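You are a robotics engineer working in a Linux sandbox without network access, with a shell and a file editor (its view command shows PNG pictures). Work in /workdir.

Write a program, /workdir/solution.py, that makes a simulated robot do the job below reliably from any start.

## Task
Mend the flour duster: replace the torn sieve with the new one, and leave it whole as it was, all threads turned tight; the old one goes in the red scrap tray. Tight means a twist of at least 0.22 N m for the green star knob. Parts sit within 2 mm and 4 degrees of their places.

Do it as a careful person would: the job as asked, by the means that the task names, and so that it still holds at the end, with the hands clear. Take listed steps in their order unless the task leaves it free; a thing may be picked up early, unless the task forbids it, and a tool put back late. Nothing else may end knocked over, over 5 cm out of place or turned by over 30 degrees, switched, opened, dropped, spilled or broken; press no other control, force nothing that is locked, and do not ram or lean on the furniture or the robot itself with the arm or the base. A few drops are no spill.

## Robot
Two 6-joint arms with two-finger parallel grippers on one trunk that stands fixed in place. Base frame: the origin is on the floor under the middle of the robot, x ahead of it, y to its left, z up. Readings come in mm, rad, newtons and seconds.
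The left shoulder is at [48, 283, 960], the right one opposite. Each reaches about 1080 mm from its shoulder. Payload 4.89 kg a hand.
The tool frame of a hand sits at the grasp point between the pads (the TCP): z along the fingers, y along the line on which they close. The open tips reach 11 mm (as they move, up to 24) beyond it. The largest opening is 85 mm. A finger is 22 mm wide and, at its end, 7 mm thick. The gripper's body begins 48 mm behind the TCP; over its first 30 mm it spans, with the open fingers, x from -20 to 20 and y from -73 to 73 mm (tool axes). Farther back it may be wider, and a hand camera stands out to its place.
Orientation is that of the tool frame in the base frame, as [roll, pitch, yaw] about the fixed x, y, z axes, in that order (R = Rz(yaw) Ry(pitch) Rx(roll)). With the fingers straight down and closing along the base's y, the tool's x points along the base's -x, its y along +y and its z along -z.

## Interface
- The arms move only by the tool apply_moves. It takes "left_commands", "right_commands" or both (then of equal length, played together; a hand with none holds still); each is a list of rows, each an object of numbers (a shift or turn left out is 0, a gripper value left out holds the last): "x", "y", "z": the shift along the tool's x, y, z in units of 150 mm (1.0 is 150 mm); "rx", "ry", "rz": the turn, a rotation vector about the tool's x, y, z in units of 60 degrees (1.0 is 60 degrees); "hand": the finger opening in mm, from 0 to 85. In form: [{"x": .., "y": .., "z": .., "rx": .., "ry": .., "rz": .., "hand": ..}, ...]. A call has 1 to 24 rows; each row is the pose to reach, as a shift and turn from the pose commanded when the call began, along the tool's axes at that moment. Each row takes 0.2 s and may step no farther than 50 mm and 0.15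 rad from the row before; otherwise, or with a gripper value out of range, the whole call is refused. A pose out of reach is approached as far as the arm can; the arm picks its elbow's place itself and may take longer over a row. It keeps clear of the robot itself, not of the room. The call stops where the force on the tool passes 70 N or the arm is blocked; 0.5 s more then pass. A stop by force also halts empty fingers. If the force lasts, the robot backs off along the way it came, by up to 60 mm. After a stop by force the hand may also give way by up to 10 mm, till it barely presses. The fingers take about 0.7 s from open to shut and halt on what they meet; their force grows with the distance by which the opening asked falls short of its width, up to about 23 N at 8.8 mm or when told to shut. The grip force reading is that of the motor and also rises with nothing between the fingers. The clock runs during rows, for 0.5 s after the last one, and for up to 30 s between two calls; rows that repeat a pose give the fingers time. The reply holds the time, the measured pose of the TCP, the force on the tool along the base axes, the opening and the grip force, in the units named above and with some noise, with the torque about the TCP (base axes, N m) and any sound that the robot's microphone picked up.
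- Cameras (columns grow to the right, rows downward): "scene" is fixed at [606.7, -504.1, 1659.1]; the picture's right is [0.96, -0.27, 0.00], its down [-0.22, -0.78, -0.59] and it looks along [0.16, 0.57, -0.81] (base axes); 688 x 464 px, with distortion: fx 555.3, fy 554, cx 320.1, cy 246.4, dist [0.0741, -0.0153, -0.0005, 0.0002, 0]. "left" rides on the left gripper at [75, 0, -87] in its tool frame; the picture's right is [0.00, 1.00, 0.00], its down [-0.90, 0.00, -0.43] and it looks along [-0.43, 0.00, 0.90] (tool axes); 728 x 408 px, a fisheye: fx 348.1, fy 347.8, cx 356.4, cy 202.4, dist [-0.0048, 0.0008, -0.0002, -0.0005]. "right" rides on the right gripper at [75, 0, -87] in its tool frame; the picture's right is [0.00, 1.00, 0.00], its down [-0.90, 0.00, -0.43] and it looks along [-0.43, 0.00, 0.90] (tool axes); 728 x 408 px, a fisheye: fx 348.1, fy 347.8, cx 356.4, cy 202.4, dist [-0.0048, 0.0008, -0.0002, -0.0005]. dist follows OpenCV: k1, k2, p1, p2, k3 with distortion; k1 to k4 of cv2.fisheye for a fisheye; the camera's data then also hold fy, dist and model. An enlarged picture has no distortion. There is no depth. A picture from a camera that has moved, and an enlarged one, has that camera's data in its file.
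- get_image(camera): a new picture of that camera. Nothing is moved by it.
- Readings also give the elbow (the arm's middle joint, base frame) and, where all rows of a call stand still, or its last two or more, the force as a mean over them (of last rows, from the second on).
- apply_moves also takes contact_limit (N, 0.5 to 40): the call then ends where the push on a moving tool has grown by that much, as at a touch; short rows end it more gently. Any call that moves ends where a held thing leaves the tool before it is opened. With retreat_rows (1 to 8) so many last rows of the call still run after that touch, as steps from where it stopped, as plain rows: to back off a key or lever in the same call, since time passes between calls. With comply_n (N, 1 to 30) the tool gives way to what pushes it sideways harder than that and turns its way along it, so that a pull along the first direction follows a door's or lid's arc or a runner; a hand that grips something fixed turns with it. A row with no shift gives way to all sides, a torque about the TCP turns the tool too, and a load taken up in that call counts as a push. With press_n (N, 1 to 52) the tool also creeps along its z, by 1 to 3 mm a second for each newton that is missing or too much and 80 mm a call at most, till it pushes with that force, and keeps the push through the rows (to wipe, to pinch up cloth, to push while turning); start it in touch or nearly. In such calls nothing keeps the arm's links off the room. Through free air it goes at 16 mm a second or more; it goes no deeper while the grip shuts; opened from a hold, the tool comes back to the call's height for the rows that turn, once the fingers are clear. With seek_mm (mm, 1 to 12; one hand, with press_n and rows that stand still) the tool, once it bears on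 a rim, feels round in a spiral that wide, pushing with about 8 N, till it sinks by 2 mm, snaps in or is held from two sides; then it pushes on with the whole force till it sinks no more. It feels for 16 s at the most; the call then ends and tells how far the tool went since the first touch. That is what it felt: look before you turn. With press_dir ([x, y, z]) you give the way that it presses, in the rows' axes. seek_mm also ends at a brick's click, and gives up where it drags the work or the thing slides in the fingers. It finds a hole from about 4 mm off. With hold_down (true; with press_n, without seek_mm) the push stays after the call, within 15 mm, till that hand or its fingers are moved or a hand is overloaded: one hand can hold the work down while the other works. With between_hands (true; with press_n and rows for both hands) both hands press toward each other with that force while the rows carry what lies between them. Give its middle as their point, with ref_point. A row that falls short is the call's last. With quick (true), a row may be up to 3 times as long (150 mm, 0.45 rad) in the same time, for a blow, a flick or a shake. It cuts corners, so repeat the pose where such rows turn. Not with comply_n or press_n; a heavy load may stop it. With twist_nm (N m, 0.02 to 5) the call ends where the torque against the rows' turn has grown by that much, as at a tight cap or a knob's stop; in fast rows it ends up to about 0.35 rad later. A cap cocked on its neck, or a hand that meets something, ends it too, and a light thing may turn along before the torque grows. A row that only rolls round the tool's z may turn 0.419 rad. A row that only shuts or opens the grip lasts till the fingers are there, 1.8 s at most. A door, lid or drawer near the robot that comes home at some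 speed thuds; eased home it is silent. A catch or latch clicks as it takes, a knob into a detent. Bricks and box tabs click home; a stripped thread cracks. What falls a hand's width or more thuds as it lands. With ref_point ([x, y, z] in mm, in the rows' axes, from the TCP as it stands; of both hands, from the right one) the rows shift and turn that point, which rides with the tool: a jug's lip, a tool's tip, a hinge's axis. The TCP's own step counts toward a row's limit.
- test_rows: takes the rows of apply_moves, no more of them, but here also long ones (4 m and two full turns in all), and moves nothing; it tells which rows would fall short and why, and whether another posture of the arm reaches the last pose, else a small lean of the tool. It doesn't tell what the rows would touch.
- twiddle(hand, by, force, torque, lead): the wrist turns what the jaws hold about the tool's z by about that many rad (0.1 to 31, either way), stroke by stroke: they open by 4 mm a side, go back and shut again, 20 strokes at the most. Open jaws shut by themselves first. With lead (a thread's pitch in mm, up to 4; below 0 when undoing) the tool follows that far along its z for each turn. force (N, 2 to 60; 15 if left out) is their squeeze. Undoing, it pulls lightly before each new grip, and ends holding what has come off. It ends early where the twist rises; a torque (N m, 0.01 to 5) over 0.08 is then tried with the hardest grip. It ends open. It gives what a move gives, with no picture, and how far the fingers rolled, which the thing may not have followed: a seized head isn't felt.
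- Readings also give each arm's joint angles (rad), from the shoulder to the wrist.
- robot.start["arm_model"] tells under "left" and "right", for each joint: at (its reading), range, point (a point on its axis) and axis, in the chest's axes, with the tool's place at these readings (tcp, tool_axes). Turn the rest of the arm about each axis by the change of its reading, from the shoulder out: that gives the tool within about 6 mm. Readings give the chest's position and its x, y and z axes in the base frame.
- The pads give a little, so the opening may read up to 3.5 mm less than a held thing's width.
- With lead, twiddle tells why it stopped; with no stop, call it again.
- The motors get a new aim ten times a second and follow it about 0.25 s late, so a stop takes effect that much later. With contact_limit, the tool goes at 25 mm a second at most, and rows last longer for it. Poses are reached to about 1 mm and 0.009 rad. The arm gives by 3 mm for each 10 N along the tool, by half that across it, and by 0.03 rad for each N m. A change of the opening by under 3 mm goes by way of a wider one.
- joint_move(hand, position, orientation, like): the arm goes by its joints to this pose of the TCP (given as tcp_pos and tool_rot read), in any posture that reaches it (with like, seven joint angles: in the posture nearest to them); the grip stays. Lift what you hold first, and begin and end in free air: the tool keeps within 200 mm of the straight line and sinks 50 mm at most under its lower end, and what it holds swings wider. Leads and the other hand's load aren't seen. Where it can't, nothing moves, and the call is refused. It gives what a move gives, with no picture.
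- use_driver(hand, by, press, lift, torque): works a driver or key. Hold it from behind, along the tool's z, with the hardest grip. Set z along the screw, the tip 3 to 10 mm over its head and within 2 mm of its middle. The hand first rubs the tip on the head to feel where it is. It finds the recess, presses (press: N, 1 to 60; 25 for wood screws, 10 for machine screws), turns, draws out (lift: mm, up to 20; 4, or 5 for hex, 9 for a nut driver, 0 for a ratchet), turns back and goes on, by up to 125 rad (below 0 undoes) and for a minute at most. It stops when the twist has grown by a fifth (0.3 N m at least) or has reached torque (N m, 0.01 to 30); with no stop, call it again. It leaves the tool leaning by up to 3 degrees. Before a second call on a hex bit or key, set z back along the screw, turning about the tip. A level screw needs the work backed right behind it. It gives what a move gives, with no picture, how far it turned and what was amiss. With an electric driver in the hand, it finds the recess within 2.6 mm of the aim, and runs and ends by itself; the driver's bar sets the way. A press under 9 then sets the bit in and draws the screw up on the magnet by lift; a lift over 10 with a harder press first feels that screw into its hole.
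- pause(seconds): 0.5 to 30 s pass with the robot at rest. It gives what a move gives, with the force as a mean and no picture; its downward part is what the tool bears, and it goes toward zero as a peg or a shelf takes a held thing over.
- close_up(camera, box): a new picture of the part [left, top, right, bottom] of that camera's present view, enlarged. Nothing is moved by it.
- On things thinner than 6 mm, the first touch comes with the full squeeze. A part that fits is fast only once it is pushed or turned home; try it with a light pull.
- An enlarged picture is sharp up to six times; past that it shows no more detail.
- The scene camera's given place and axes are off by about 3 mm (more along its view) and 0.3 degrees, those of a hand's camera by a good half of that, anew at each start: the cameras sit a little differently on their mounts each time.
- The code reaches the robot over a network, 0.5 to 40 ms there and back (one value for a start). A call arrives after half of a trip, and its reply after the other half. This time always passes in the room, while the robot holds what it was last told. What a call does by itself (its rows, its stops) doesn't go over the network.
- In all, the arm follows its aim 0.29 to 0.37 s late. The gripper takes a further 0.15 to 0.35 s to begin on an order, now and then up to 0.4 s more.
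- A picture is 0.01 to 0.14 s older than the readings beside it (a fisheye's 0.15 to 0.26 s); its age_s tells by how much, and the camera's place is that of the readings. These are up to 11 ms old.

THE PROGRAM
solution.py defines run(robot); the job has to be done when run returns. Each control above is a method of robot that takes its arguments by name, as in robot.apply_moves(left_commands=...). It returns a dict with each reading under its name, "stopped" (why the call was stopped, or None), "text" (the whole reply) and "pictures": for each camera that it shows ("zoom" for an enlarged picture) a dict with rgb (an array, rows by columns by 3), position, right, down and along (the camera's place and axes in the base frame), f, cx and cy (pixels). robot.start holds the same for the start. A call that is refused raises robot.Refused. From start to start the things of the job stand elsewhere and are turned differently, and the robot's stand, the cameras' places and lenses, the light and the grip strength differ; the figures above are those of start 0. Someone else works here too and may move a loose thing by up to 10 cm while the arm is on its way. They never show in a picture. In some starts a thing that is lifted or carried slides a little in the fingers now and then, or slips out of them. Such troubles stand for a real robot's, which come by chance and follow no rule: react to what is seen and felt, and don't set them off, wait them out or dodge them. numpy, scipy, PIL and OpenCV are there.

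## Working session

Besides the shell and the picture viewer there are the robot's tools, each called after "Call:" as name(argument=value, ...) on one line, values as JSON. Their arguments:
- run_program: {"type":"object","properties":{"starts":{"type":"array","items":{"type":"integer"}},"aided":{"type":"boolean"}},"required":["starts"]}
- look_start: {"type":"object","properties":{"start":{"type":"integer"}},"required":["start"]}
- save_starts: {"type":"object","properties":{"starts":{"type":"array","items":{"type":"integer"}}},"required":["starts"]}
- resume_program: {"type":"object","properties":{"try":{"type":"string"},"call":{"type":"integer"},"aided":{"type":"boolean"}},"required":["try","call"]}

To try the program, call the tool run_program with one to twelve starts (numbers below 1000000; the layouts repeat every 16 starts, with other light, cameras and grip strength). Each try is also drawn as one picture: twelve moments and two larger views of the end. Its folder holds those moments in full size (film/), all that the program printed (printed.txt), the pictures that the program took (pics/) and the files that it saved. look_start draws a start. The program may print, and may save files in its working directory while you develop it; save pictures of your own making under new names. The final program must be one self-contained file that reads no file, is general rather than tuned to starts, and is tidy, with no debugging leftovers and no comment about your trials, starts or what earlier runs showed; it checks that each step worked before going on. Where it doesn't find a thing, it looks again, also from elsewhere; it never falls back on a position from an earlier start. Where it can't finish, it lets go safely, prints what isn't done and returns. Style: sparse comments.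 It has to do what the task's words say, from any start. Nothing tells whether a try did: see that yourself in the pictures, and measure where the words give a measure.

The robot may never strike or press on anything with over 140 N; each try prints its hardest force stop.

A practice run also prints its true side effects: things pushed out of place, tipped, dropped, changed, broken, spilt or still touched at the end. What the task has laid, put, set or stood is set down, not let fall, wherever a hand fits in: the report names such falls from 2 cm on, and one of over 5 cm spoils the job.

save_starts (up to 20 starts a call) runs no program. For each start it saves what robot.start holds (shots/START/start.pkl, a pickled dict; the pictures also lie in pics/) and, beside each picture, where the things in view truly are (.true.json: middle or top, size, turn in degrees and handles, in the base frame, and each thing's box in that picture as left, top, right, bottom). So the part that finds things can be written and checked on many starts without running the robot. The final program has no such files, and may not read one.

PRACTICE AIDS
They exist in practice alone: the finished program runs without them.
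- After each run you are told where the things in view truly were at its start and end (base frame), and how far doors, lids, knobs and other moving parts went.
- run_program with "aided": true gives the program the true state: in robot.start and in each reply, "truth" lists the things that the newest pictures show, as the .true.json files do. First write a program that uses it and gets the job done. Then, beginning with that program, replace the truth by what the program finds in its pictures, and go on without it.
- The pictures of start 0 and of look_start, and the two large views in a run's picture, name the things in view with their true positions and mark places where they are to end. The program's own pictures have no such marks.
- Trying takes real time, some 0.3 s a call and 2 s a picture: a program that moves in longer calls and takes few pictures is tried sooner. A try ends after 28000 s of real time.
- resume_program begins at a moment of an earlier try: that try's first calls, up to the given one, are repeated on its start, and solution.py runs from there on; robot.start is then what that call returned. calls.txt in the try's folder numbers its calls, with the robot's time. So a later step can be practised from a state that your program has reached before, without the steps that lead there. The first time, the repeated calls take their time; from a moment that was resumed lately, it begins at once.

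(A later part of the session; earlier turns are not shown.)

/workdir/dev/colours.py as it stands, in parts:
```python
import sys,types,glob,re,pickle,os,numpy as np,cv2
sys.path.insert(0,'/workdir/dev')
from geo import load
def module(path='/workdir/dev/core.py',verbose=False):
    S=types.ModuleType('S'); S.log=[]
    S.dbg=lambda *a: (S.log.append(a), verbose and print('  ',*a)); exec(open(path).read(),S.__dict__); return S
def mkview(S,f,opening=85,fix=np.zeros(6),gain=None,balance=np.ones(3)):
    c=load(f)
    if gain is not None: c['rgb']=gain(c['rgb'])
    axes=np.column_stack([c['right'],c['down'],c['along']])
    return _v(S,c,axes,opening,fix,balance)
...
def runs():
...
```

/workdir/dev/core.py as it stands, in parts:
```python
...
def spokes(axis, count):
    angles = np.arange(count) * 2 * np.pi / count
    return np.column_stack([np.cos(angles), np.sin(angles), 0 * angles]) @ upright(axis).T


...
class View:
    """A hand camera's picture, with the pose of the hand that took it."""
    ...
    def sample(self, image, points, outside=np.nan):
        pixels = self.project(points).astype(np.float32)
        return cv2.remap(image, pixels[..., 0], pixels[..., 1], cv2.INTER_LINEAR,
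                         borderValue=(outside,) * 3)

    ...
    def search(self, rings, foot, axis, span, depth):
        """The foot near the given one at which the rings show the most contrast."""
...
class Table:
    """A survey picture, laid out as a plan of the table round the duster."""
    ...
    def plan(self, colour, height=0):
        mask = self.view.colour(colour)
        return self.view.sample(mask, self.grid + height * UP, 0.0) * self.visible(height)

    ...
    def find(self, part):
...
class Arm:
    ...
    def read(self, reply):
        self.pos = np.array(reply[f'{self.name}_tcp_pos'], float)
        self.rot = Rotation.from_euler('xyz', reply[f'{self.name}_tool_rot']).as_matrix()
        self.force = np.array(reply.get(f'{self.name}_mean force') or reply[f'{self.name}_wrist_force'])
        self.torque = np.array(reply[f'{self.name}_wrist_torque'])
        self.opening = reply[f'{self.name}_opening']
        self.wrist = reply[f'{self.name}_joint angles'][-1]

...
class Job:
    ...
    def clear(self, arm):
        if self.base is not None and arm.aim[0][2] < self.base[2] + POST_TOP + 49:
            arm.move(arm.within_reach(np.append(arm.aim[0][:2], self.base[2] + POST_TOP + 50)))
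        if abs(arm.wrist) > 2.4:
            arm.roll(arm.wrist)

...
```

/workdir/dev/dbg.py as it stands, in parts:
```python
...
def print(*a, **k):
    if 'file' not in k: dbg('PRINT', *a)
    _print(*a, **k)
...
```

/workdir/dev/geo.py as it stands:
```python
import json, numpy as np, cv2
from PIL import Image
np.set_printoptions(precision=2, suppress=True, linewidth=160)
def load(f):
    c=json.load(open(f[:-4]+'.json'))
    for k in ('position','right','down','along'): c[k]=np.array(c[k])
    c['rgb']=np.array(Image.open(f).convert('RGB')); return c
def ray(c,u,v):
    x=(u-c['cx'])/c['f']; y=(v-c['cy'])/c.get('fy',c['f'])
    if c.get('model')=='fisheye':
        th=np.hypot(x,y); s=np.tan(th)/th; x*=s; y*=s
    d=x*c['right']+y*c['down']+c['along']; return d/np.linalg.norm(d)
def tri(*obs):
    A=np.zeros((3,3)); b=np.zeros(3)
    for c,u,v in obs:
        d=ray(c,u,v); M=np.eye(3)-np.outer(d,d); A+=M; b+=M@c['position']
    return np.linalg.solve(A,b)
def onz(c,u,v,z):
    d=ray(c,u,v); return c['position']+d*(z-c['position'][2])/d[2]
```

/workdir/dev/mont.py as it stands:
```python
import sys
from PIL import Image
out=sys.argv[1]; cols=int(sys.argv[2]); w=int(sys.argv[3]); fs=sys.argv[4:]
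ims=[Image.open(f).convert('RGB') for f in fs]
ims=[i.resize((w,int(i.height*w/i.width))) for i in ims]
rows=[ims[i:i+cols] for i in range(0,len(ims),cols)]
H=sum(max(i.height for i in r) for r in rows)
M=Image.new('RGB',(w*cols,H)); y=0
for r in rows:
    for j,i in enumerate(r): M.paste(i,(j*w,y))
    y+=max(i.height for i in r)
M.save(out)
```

View /tmp/ends.png

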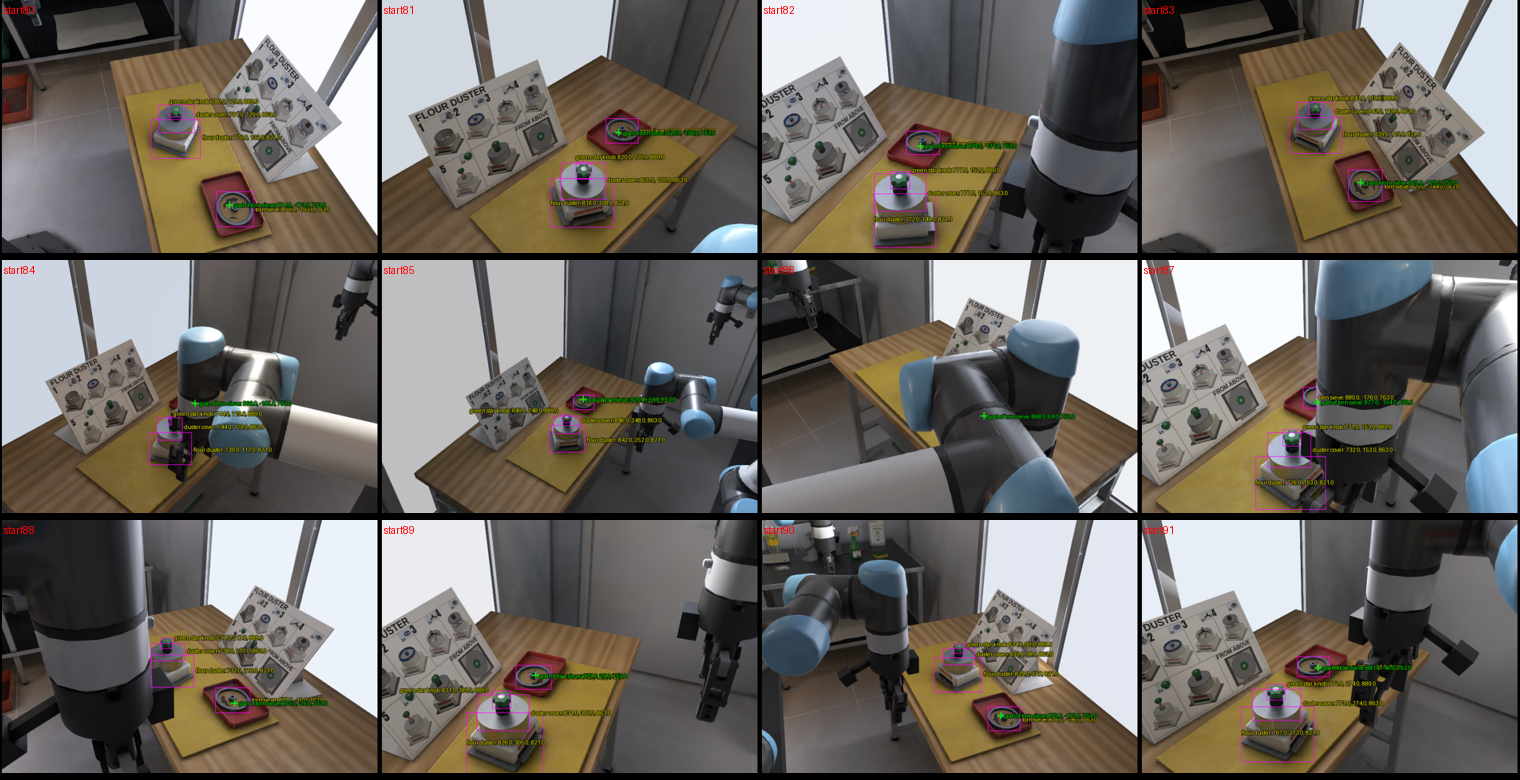

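View /tmp/ins.png

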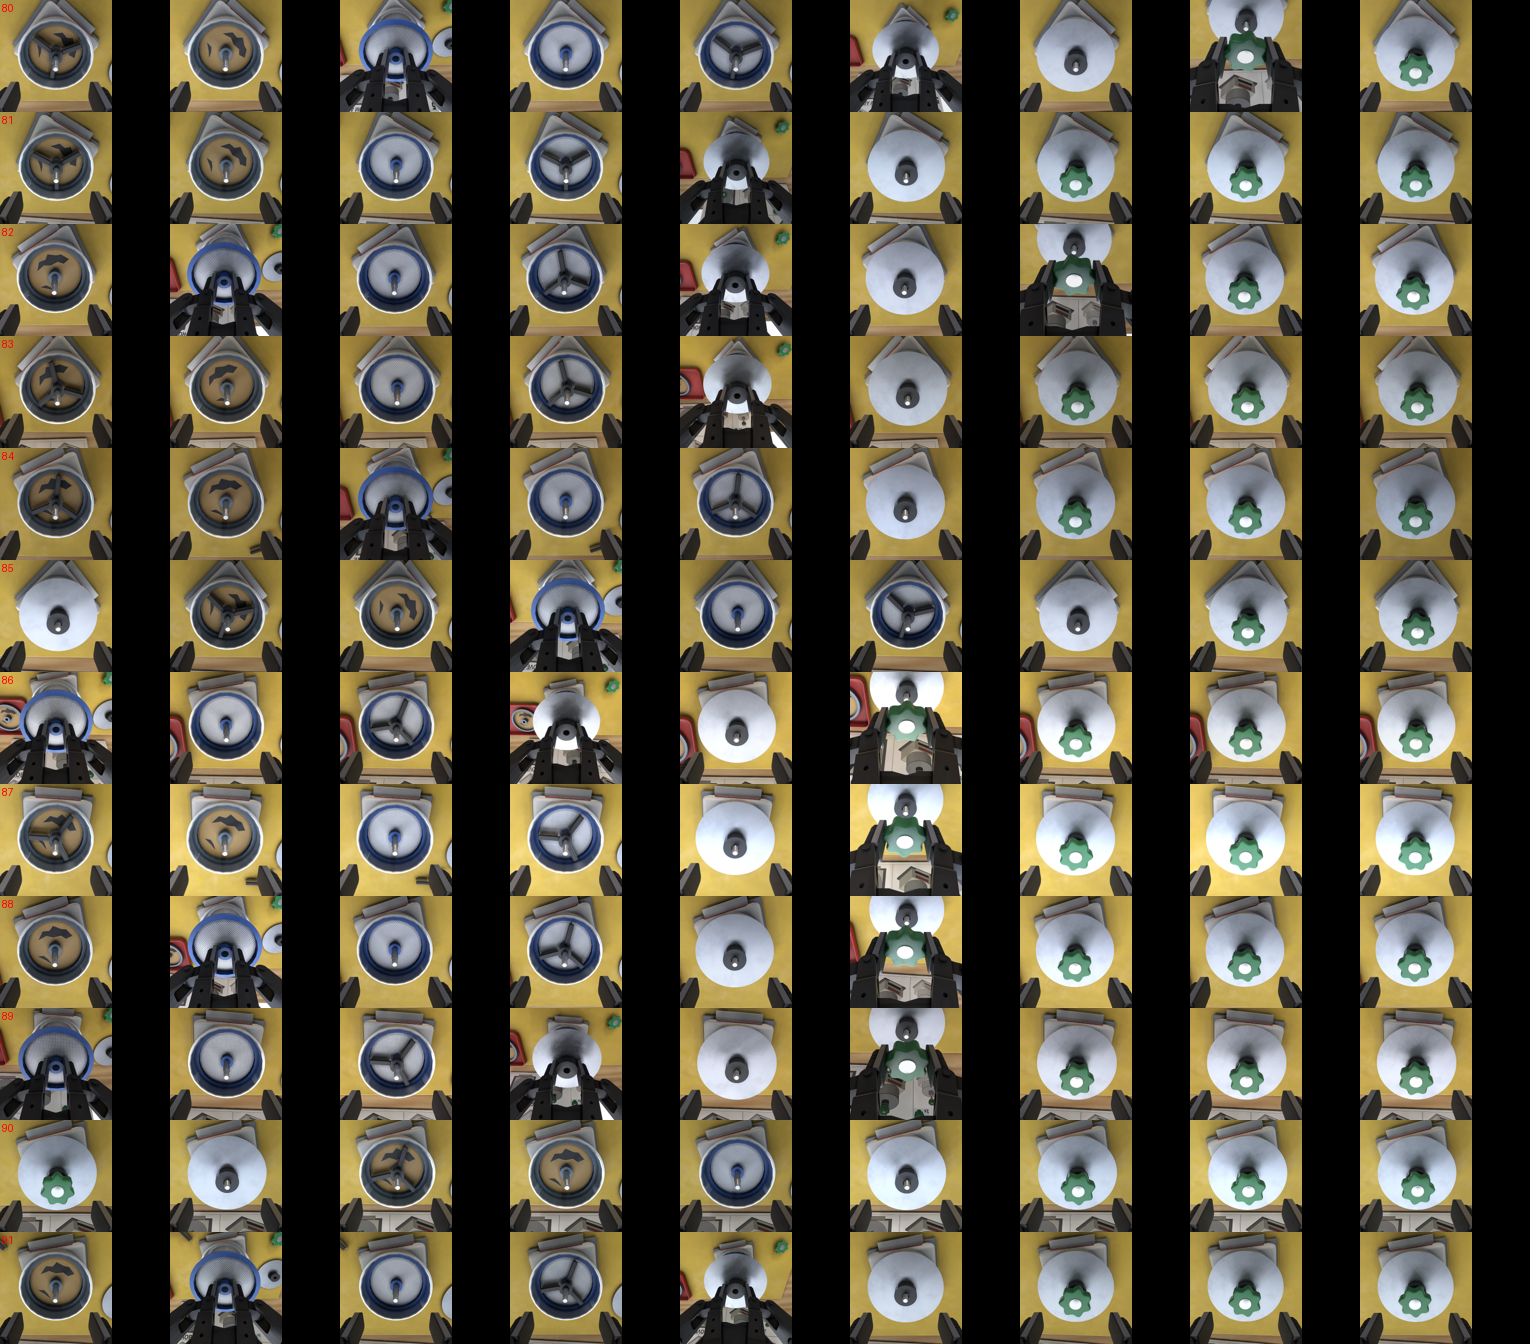

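```bash
cd /workdir && cat > /tmp/u6.py <<'E'
import sys; sys.path.insert(0,'/workdir/dev')
from colours import *
from PIL import Image, ImageDraw
S=module()
B={80:(780,129),85:(845,247),87:(731,153),88:(737,217),89:(831,305),91:(772,273)}
for s,b in B.items():
    print('start',s)
    for f in sorted(glob.glob(f'/workdir/runs/048_start{s}/pics/*_left.png'))[3:]:
        T=S.Table(mkview(S,f),np.array([*b,750.3]))
        print('  ',f[-12:-9],{p.name:(None if (x:=T.find(p)) is None else x[:2].astype(int).tolist()) for p in (S.COVER,S.ROTOR,S.NEW)}); S.log.clear()
zs=sorted(glob.glob('/workdir/runs/048_start90/pics/*_zoom.png'))[-22:]
M=Image.new('RGB',(11*138,2*138))
for j,f in enumerate(zs):
    im=Image.open(f).convert('RGB'); im.thumbnail((138,138)); M.paste(im,(j%11*138,j//11*138))
M.save('/tmp/m.png')
E
python /tmp/u6.py
```

```text
start 80
   036 {'cover': None, 'rotor': None, 'new sieve': [702, -69]}
   114 {'cover': None, 'rotor': None, 'new sieve': [702, -69]}
   138 {'cover': [852, 325], 'rotor': None, 'new sieve': [702, -69]}
   161 {'cover': [850, 325], 'rotor': [682, -187], 'new sieve': [702, -69]}
   191 {'cover': [852, 325], 'rotor': [682, -187], 'new sieve': [702, -69]}
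   194 {'cover': [852, 325], 'rotor': [682, -187], 'new sieve': [702, -69]}
   208 {'cover': [852, 325], 'rotor': [684, -187], 'new sieve': [736, -85]}
   242 {'cover': [850, 325], 'rotor': [678, -187], 'new sieve': None}
   282 {'cover': [852, 325], 'rotor': None, 'new sieve': None}
   321 {'cover': None, 'rotor': None, 'new sieve': None}
   410 {'cover': None, 'rotor': None, 'new sieve': None}
start 85
   035 {'cover': None, 'rotor': None, 'new sieve': [765, 27]}
   117 {'cover': None, 'rotor': None, 'new sieve': [765, 27]}
   145 {'cover': [909, 445], 'rotor': None, 'new sieve': [765, 27]}
   170 {'cover': [909, 445], 'rotor': [723, 457], 'new sieve': [765, 27]}
   197 {'cover': [909, 445], 'rotor': [725, 457], 'new sieve': [765, 27]}
   200 {'cover': [909, 445], 'rotor': [725, 457], 'new sieve': [765, 27]}
   245 {'cover': [909, 445], 'rotor': [725, 457], 'new sieve': None}
   263 {'cover': [909, 445], 'rotor': [751, 455], 'new sieve': None}
   305 {'cover': [909, 445], 'rotor': None, 'new sieve': None}
   346 {'cover': None, 'rotor': None, 'new sieve': None}
   447 {'cover': None, 'rotor': None, 'new sieve': None}
start 87
   034 {'cover': None, 'rotor': None, 'new sieve': [681, -187]}
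   113 {'cover': None, 'rotor': None, 'new sieve': [681, -187]}
   138 {'cover': [799, 343], 'rotor': None, 'new sieve': None}
   165 {'cover': [799, 343], 'rotor': [887, 253], 'new sieve': [683, -196]}
   195 {'cover': [799, 343], 'rotor': [889, 255], 'new sieve': [681, -187]}
   198 {'cover': [799, 343], 'rotor': [889, 255], 'new sieve': [681, -187]}
   239 {'cover': [799, 343], 'rotor': [887, 253], 'new sieve': None}
   255 {'cover': [801, 345], 'rotor': [913, 191], 'new sieve': None}
   293 {'cover': [799, 343], 'rotor': None, 'new sieve': None}
   332 {'cover': None, 'rotor': None, 'new sieve': None}
   425 {'cover': None, 'rotor': None, 'new sieve': None}
start 88
   033 {'cover': None, 'rotor': None, 'new sieve': [687, -81]}
   122 {'cover': None, 'rotor': None, 'new sieve': [687, -81]}
   149 {'cover': [805, 411], 'rotor': None, 'new sieve': [687, -81]}
   177 {'cover': [805, 411], 'rotor': [677, 471], 'new sieve': [689, -87]}
   206 {'cover': [805, 411], 'rotor': [675, 469], 'new sieve': [687, -81]}
   209 {'cover': [805, 411], 'rotor': [675, 469], 'new sieve': [687, -81]}
   249 {'cover': [805, 411], 'rotor': [675, 467], 'new sieve': None}
   263 {'cover': [807, 411], 'rotor': [687, 441], 'new sieve': None}
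   304 {'cover': [805, 411], 'rotor': None, 'new sieve': None}
   354 {'cover': None, 'rotor': None, 'new sieve': None}
   452 {'cover': None, 'rotor': None, 'new sieve': None}
start 89
   038 {'cover': None, 'rotor': None, 'new sieve': [669, 147]}
   115 {'cover': None, 'rotor': None, 'new sieve': [669, 147]}
   138 {'cover': [903, 507], 'rotor': None, 'new sieve': [669, 147]}
   147 {'cover': [903, 505], 'rotor': None, 'new sieve': [669, 147]}
   171 {'cover': [903, 505], 'rotor': [725, 533], 'new sieve': [669, 147]}
   198 {'cover': [903, 505], 'rotor': [729, 537], 'new sieve': [669, 147]}
   201 {'cover': [903, 505], 'rotor': [729, 537], 'new sieve': [669, 147]}
   245 {'cover': [901, 505], 'rotor': [729, 537], 'new sieve': None}
   290 {'cover': [903, 505], 'rotor': None, 'new sieve': None}
   323 {'cover': None, 'rotor': None, 'new sieve': None}
   414 {'cover': None, 'rotor': None, 'new sieve': None}
start 91
   033 {'cover': None, 'rotor': None, 'new sieve': [666, -65]}
   111 {'cover': None, 'rotor': None, 'new sieve': [666, -65]}
   140 {'cover': [840, 451], 'rotor': None, 'new sieve': [666, -67]}
   164 {'cover': [840, 451], 'rotor': [680, 139], 'new sieve': [666, -65]}
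   193 {'cover': [840, 451], 'rotor': [680, 141], 'new sieve': [666, -65]}
   196 {'cover': [840, 451], 'rotor': [682, 139], 'new sieve': [668, -67]}
   233 {'cover': [840, 451], 'rotor': [680, 139], 'new sieve': None}
   275 {'cover': [840, 451], 'rotor': None, 'new sieve': None}
   293 {'cover': [840, 447], 'rotor': None, 'new sieve': None}
   323 {'cover': None, 'rotor': None, 'new sieve': None}
   414 {'cover': None, 'rotor': None, 'new sieve': None}
```

View /tmp/m.png

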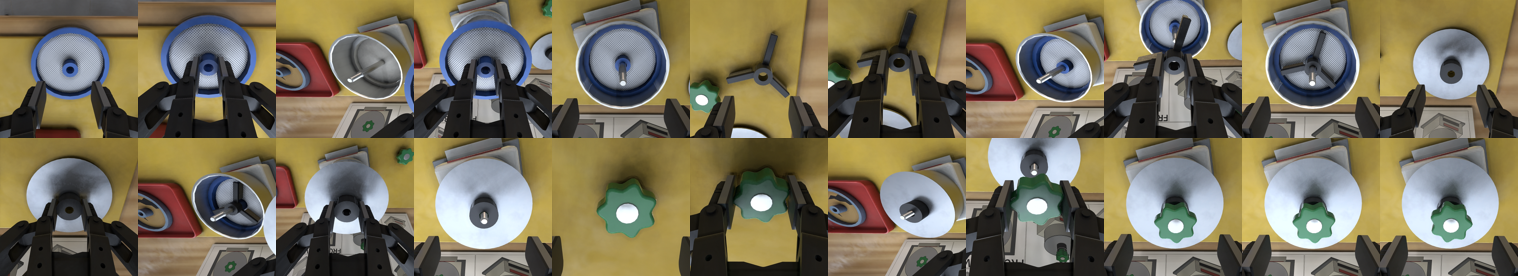

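```bash
cd /workdir && python dev/mont.py /tmp/m.png 2 728 runs/048_start87/pics/{113,138,165,195}_left.png; for n in 113 138 165 195; do cut -c1-200 runs/048_start87/pics/${n}_left.json; echo; done; cat > /tmp/u7.py <<'E'
import sys; sys.path.insert(0,'/workdir/dev')
from colours import *
S=module(verbose=True)
for n in (113,138,165,195):
    T=S.Table(mkview(S,f'/workdir/runs/048_start87/pics/{n}_left.png'),np.array([731,153,750.3])); T.find(S.NEW); print(T.mat.sum()*4)
E
python /tmp/u7.py
```

```text
{"position": [569.4, 131.6, 1199.9], "right": [0.0049, 1.0, 0.0043], "down": [0.8005, -0.0065, 0.5992], "along": [0.5992, 0.0005, -0.8005], "f": 348.1, "cx": 356.4, "cy": 202.4, "fy": 347.8, "dist": [

{"position": [570.1, 132.3, 1199.2], "right": [0.0016, 1.0, -0.0], "down": [0.8007, -0.0013, 0.5992], "along": [0.5992, -0.001, -0.8007], "f": 348.1, "cx": 356.4, "cy": 202.4, "fy": 347.8, "dist": [-0

{"position": [566.5, 132.7, 1200.3], "right": [0.0058, 1.0, 0.0022], "down": [0.8006, -0.0059, 0.5992], "along": [0.5992, -0.0017, -0.8006], "f": 348.1, "cx": 356.4, "cy": 202.4, "fy": 347.8, "dist": 

{"position": [568.6, 132.1, 1201.8], "right": [0.0055, 1.0, 0.0002], "down": [0.8017, -0.0045, 0.5978], "along": [0.5978, -0.003, -0.8017], "f": 348.1, "cx": 356.4, "cy": 202.4, "fy": 347.8, "dist": [

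   find new sieve [ 681.  -187.   750.3] 0.93012154
227152
   find new sieve [ 391.  -427.   750.3] -0.0
107584
   find new sieve [ 681.  -189.   750.3] 0.6925111
182608
   find new sieve [ 681.  -187.   750.3] 0.9187052
227496
```

View /tmp/m.png

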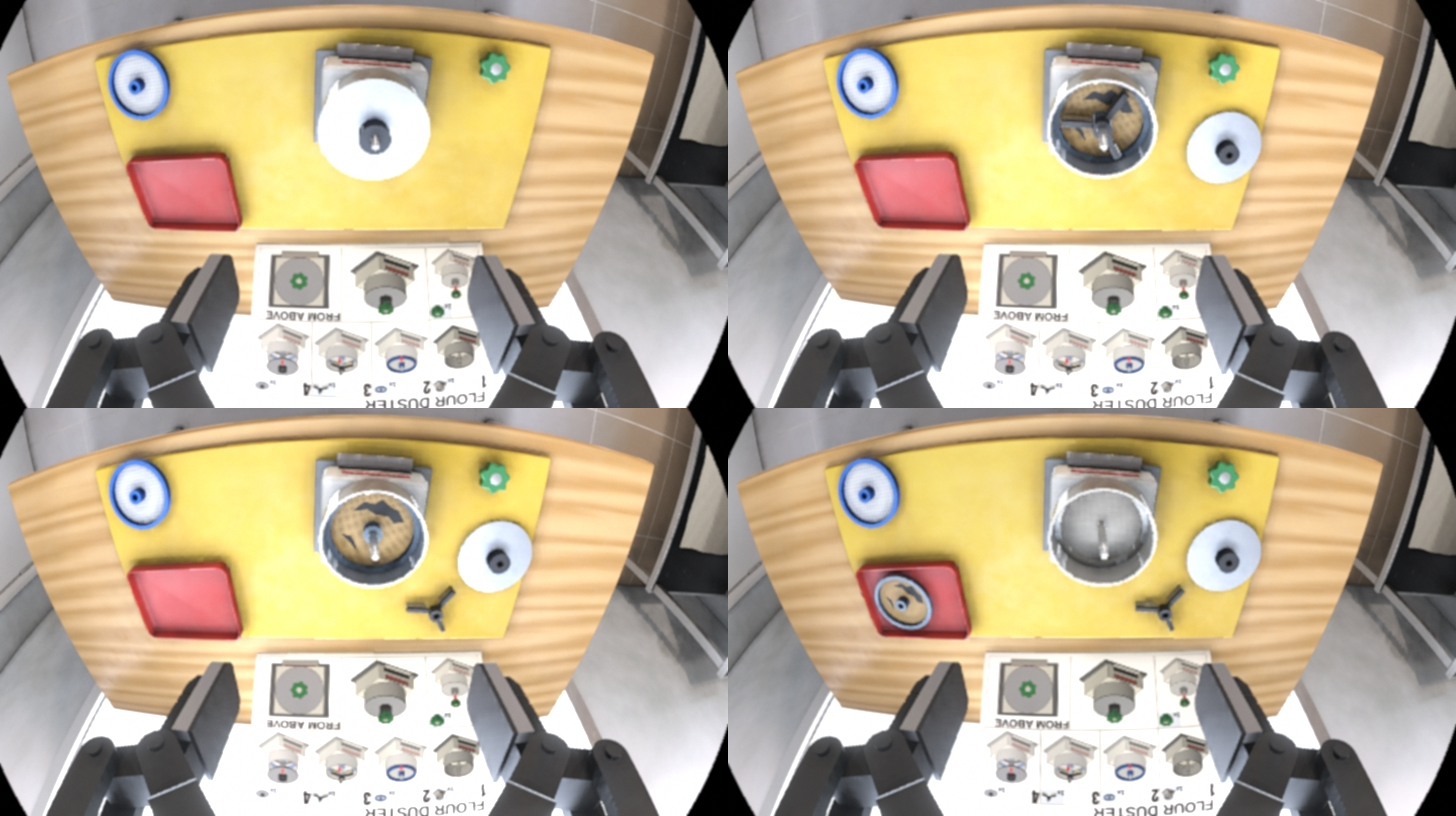

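```bash
cd /workdir && cat >> dev/colours.py <<'E'
B048={80:(780,129),81:(821,105),82:(776,152),83:(843,118),84:(744,120),85:(845,247),86:(791,262),87:(731,153),88:(737,217),89:(831,305),90:(834,99),91:(772,273)}
def balance_of(S,r,base,fix):
    g=[]
    for f in sorted(glob.glob(r+'/pics/*_zoom.png'))[:4]:
        v=S.View(load(f),types.SimpleNamespace(pos=np.zeros(3),rot=np.eye(3),opening=85,camera_fix=fix,balance=np.ones(3)))
        g.append(v.sample(v.rgb,(base+108*S.UP+50*S.spokes(S.UP,40))[None],0)[0]+1.0)
    g=np.concatenate(g); g=S.PLATE_GREY/np.median(g/g.mean(1,keepdims=True),0); return g/g.max()
def all_runs():
    out=runs()
    for r in sorted(glob.glob('/workdir/runs/042_*')):
        x=np.array(re.search(r'calibrated \[([^\]]*)\]',open(r+'/log.txt').read()).group(1).split(),float); out.append((r,int(r.split('start')[-1]),x[:3],x[3:]))
    return out+[(f'/workdir/runs/048_start{s}',s,np.array([*b,750.3]),np.zeros(6)) for s,b in B048.items()]
E
cat > /tmp/u8.py <<'E'
import sys; sys.path.insert(0,'/workdir/dev')
from colours import *
cv2.setNumThreads(1)
S=module(); k=int(sys.argv[1]); out=[]
for r,s,base,fix in all_runs()[k::2]:
    g=balance_of(S,r,base,fix)
    for f in sorted(glob.glob(r+'/pics/*_left.png'))[3:]:
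        v=mkview(S,f,fix=fix,balance=g)
        try: T=S.Table(v,base)
        except S.Mishap: continue
        out.append(dict(f=f[14:],rgb=v.sample(v.rgb,T.grid,0)[::2,::2].copy(),bare=(T.plan('bare')>.5)[::2,::2].copy(),mat=T.mat[::2,::2].copy(),area=T.mat.sum()*4))
pickle.dump(out,open(f'/tmp/mat{k}.pkl','wb'))
E
export OMP_NUM_THREADS=1 OPENBLAS_NUM_THREADS=1; python /tmp/u8.py 0 & python /tmp/u8.py 1; wait; cat > /tmp/u9.py <<'E'
import pickle,numpy as np,cv2
np.set_printoptions(precision=2,suppress=True,linewidth=200)
D=sum((pickle.load(open(f'/tmp/mat{k}.pkl','rb')) for k in (0,1)),[])
print(len(D),[(d['f'],d['area']) for d in D if abs(d['area']-227000)>12000])
R=[]
for d in D:
    if abs(d['area']-227000)>8000: continue
    m=d['mat'].astype(np.uint8); inn=(cv2.erode(m,np.ones((5,5)))>0)&d['bare']; out=(cv2.dilate(m,np.ones((5,5)))==0)&(cv2.dilate(m,np.ones((41,41)))>0)&d['bare']
    x=d['rgb'].astype(float)+1; y=1-x[...,2]/x[...,1]; h=cv2.cvtColor(d['rgb'],cv2.COLOR_RGB2HSV)[...,0]
    R.append([*np.percentile(y[inn],[5,50]),*np.percentile(y[out],[50,95,99]),*np.percentile(h[inn],[5,50]),*np.percentile(h[out],[50,95,99])])
R=np.array(R)
for n,c in zip('ymat5 ymat50 ywood50 ywood95 ywood99 hmat5 hmat50 hwood50 hwood95 hwood99'.split(),R.T): print(n,np.percentile(c,[0,1,10,50,90,99,100]))
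E
python /tmp/u9.py
```

```text
977 [('048_start88/pics/177_left.png', np.int64(190240)), ('028_start49/pics/109_left.png', np.int64(250612)), ('028_start49/pics/305_left.png', np.int64(250120)), ('042_start1060/pics/214_left.png', np.int64(137760)), ('042_start1153/pics/197_left.png', np.int64(252588)), ('048_start87/pics/165_left.png', np.int64(188064))]
ymat5 [0.27 0.3  0.34 0.4  0.43 0.45 0.46]
ymat50 [0.43 0.44 0.46 0.48 0.5  0.51 0.51]
ywood50 [0.24 0.24 0.25 0.26 0.27 0.28 0.29]
ywood95 [0.3  0.3  0.31 0.32 0.34 0.34 0.35]
ywood99 [0.31 0.32 0.32 0.34 0.35 0.36 0.37]
hmat5 [18. 19. 20. 21. 22. 22. 22.]
hmat50 [22. 22. 22. 23. 23. 26. 30.]
hwood50 [16. 16. 17. 17. 17. 17. 17.]
hwood95 [17. 17. 17. 17. 18. 20. 24.]
hwood99 [17. 17. 17. 18. 18. 22. 27.]
```

```bash
cd /workdir && md5sum solution.py && wc -l solution.py && diff dev/core.py dev/core_v7.py && echo same && ls && cat dev/build.py
```

```text
1c7a48cefb1236b4165a7784634b11eb  solution.py
1225 solution.py
same
__pycache__
dev
pics
runs
shots
solution.py
start0
import sys,re
core=open('/workdir/dev/core.py').read()
if sys.argv[1]=='dev':
    out=core+open('/workdir/dev/dbg.py').read()+''.join(open(f).read() for f in sys.argv[2:])
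else:
    out=re.sub(r'^ *dbg\(.*\n','',core,flags=re.M)
compile(out,'solution.py','exec'); open('/workdir/solution.py','w').write(out)
```

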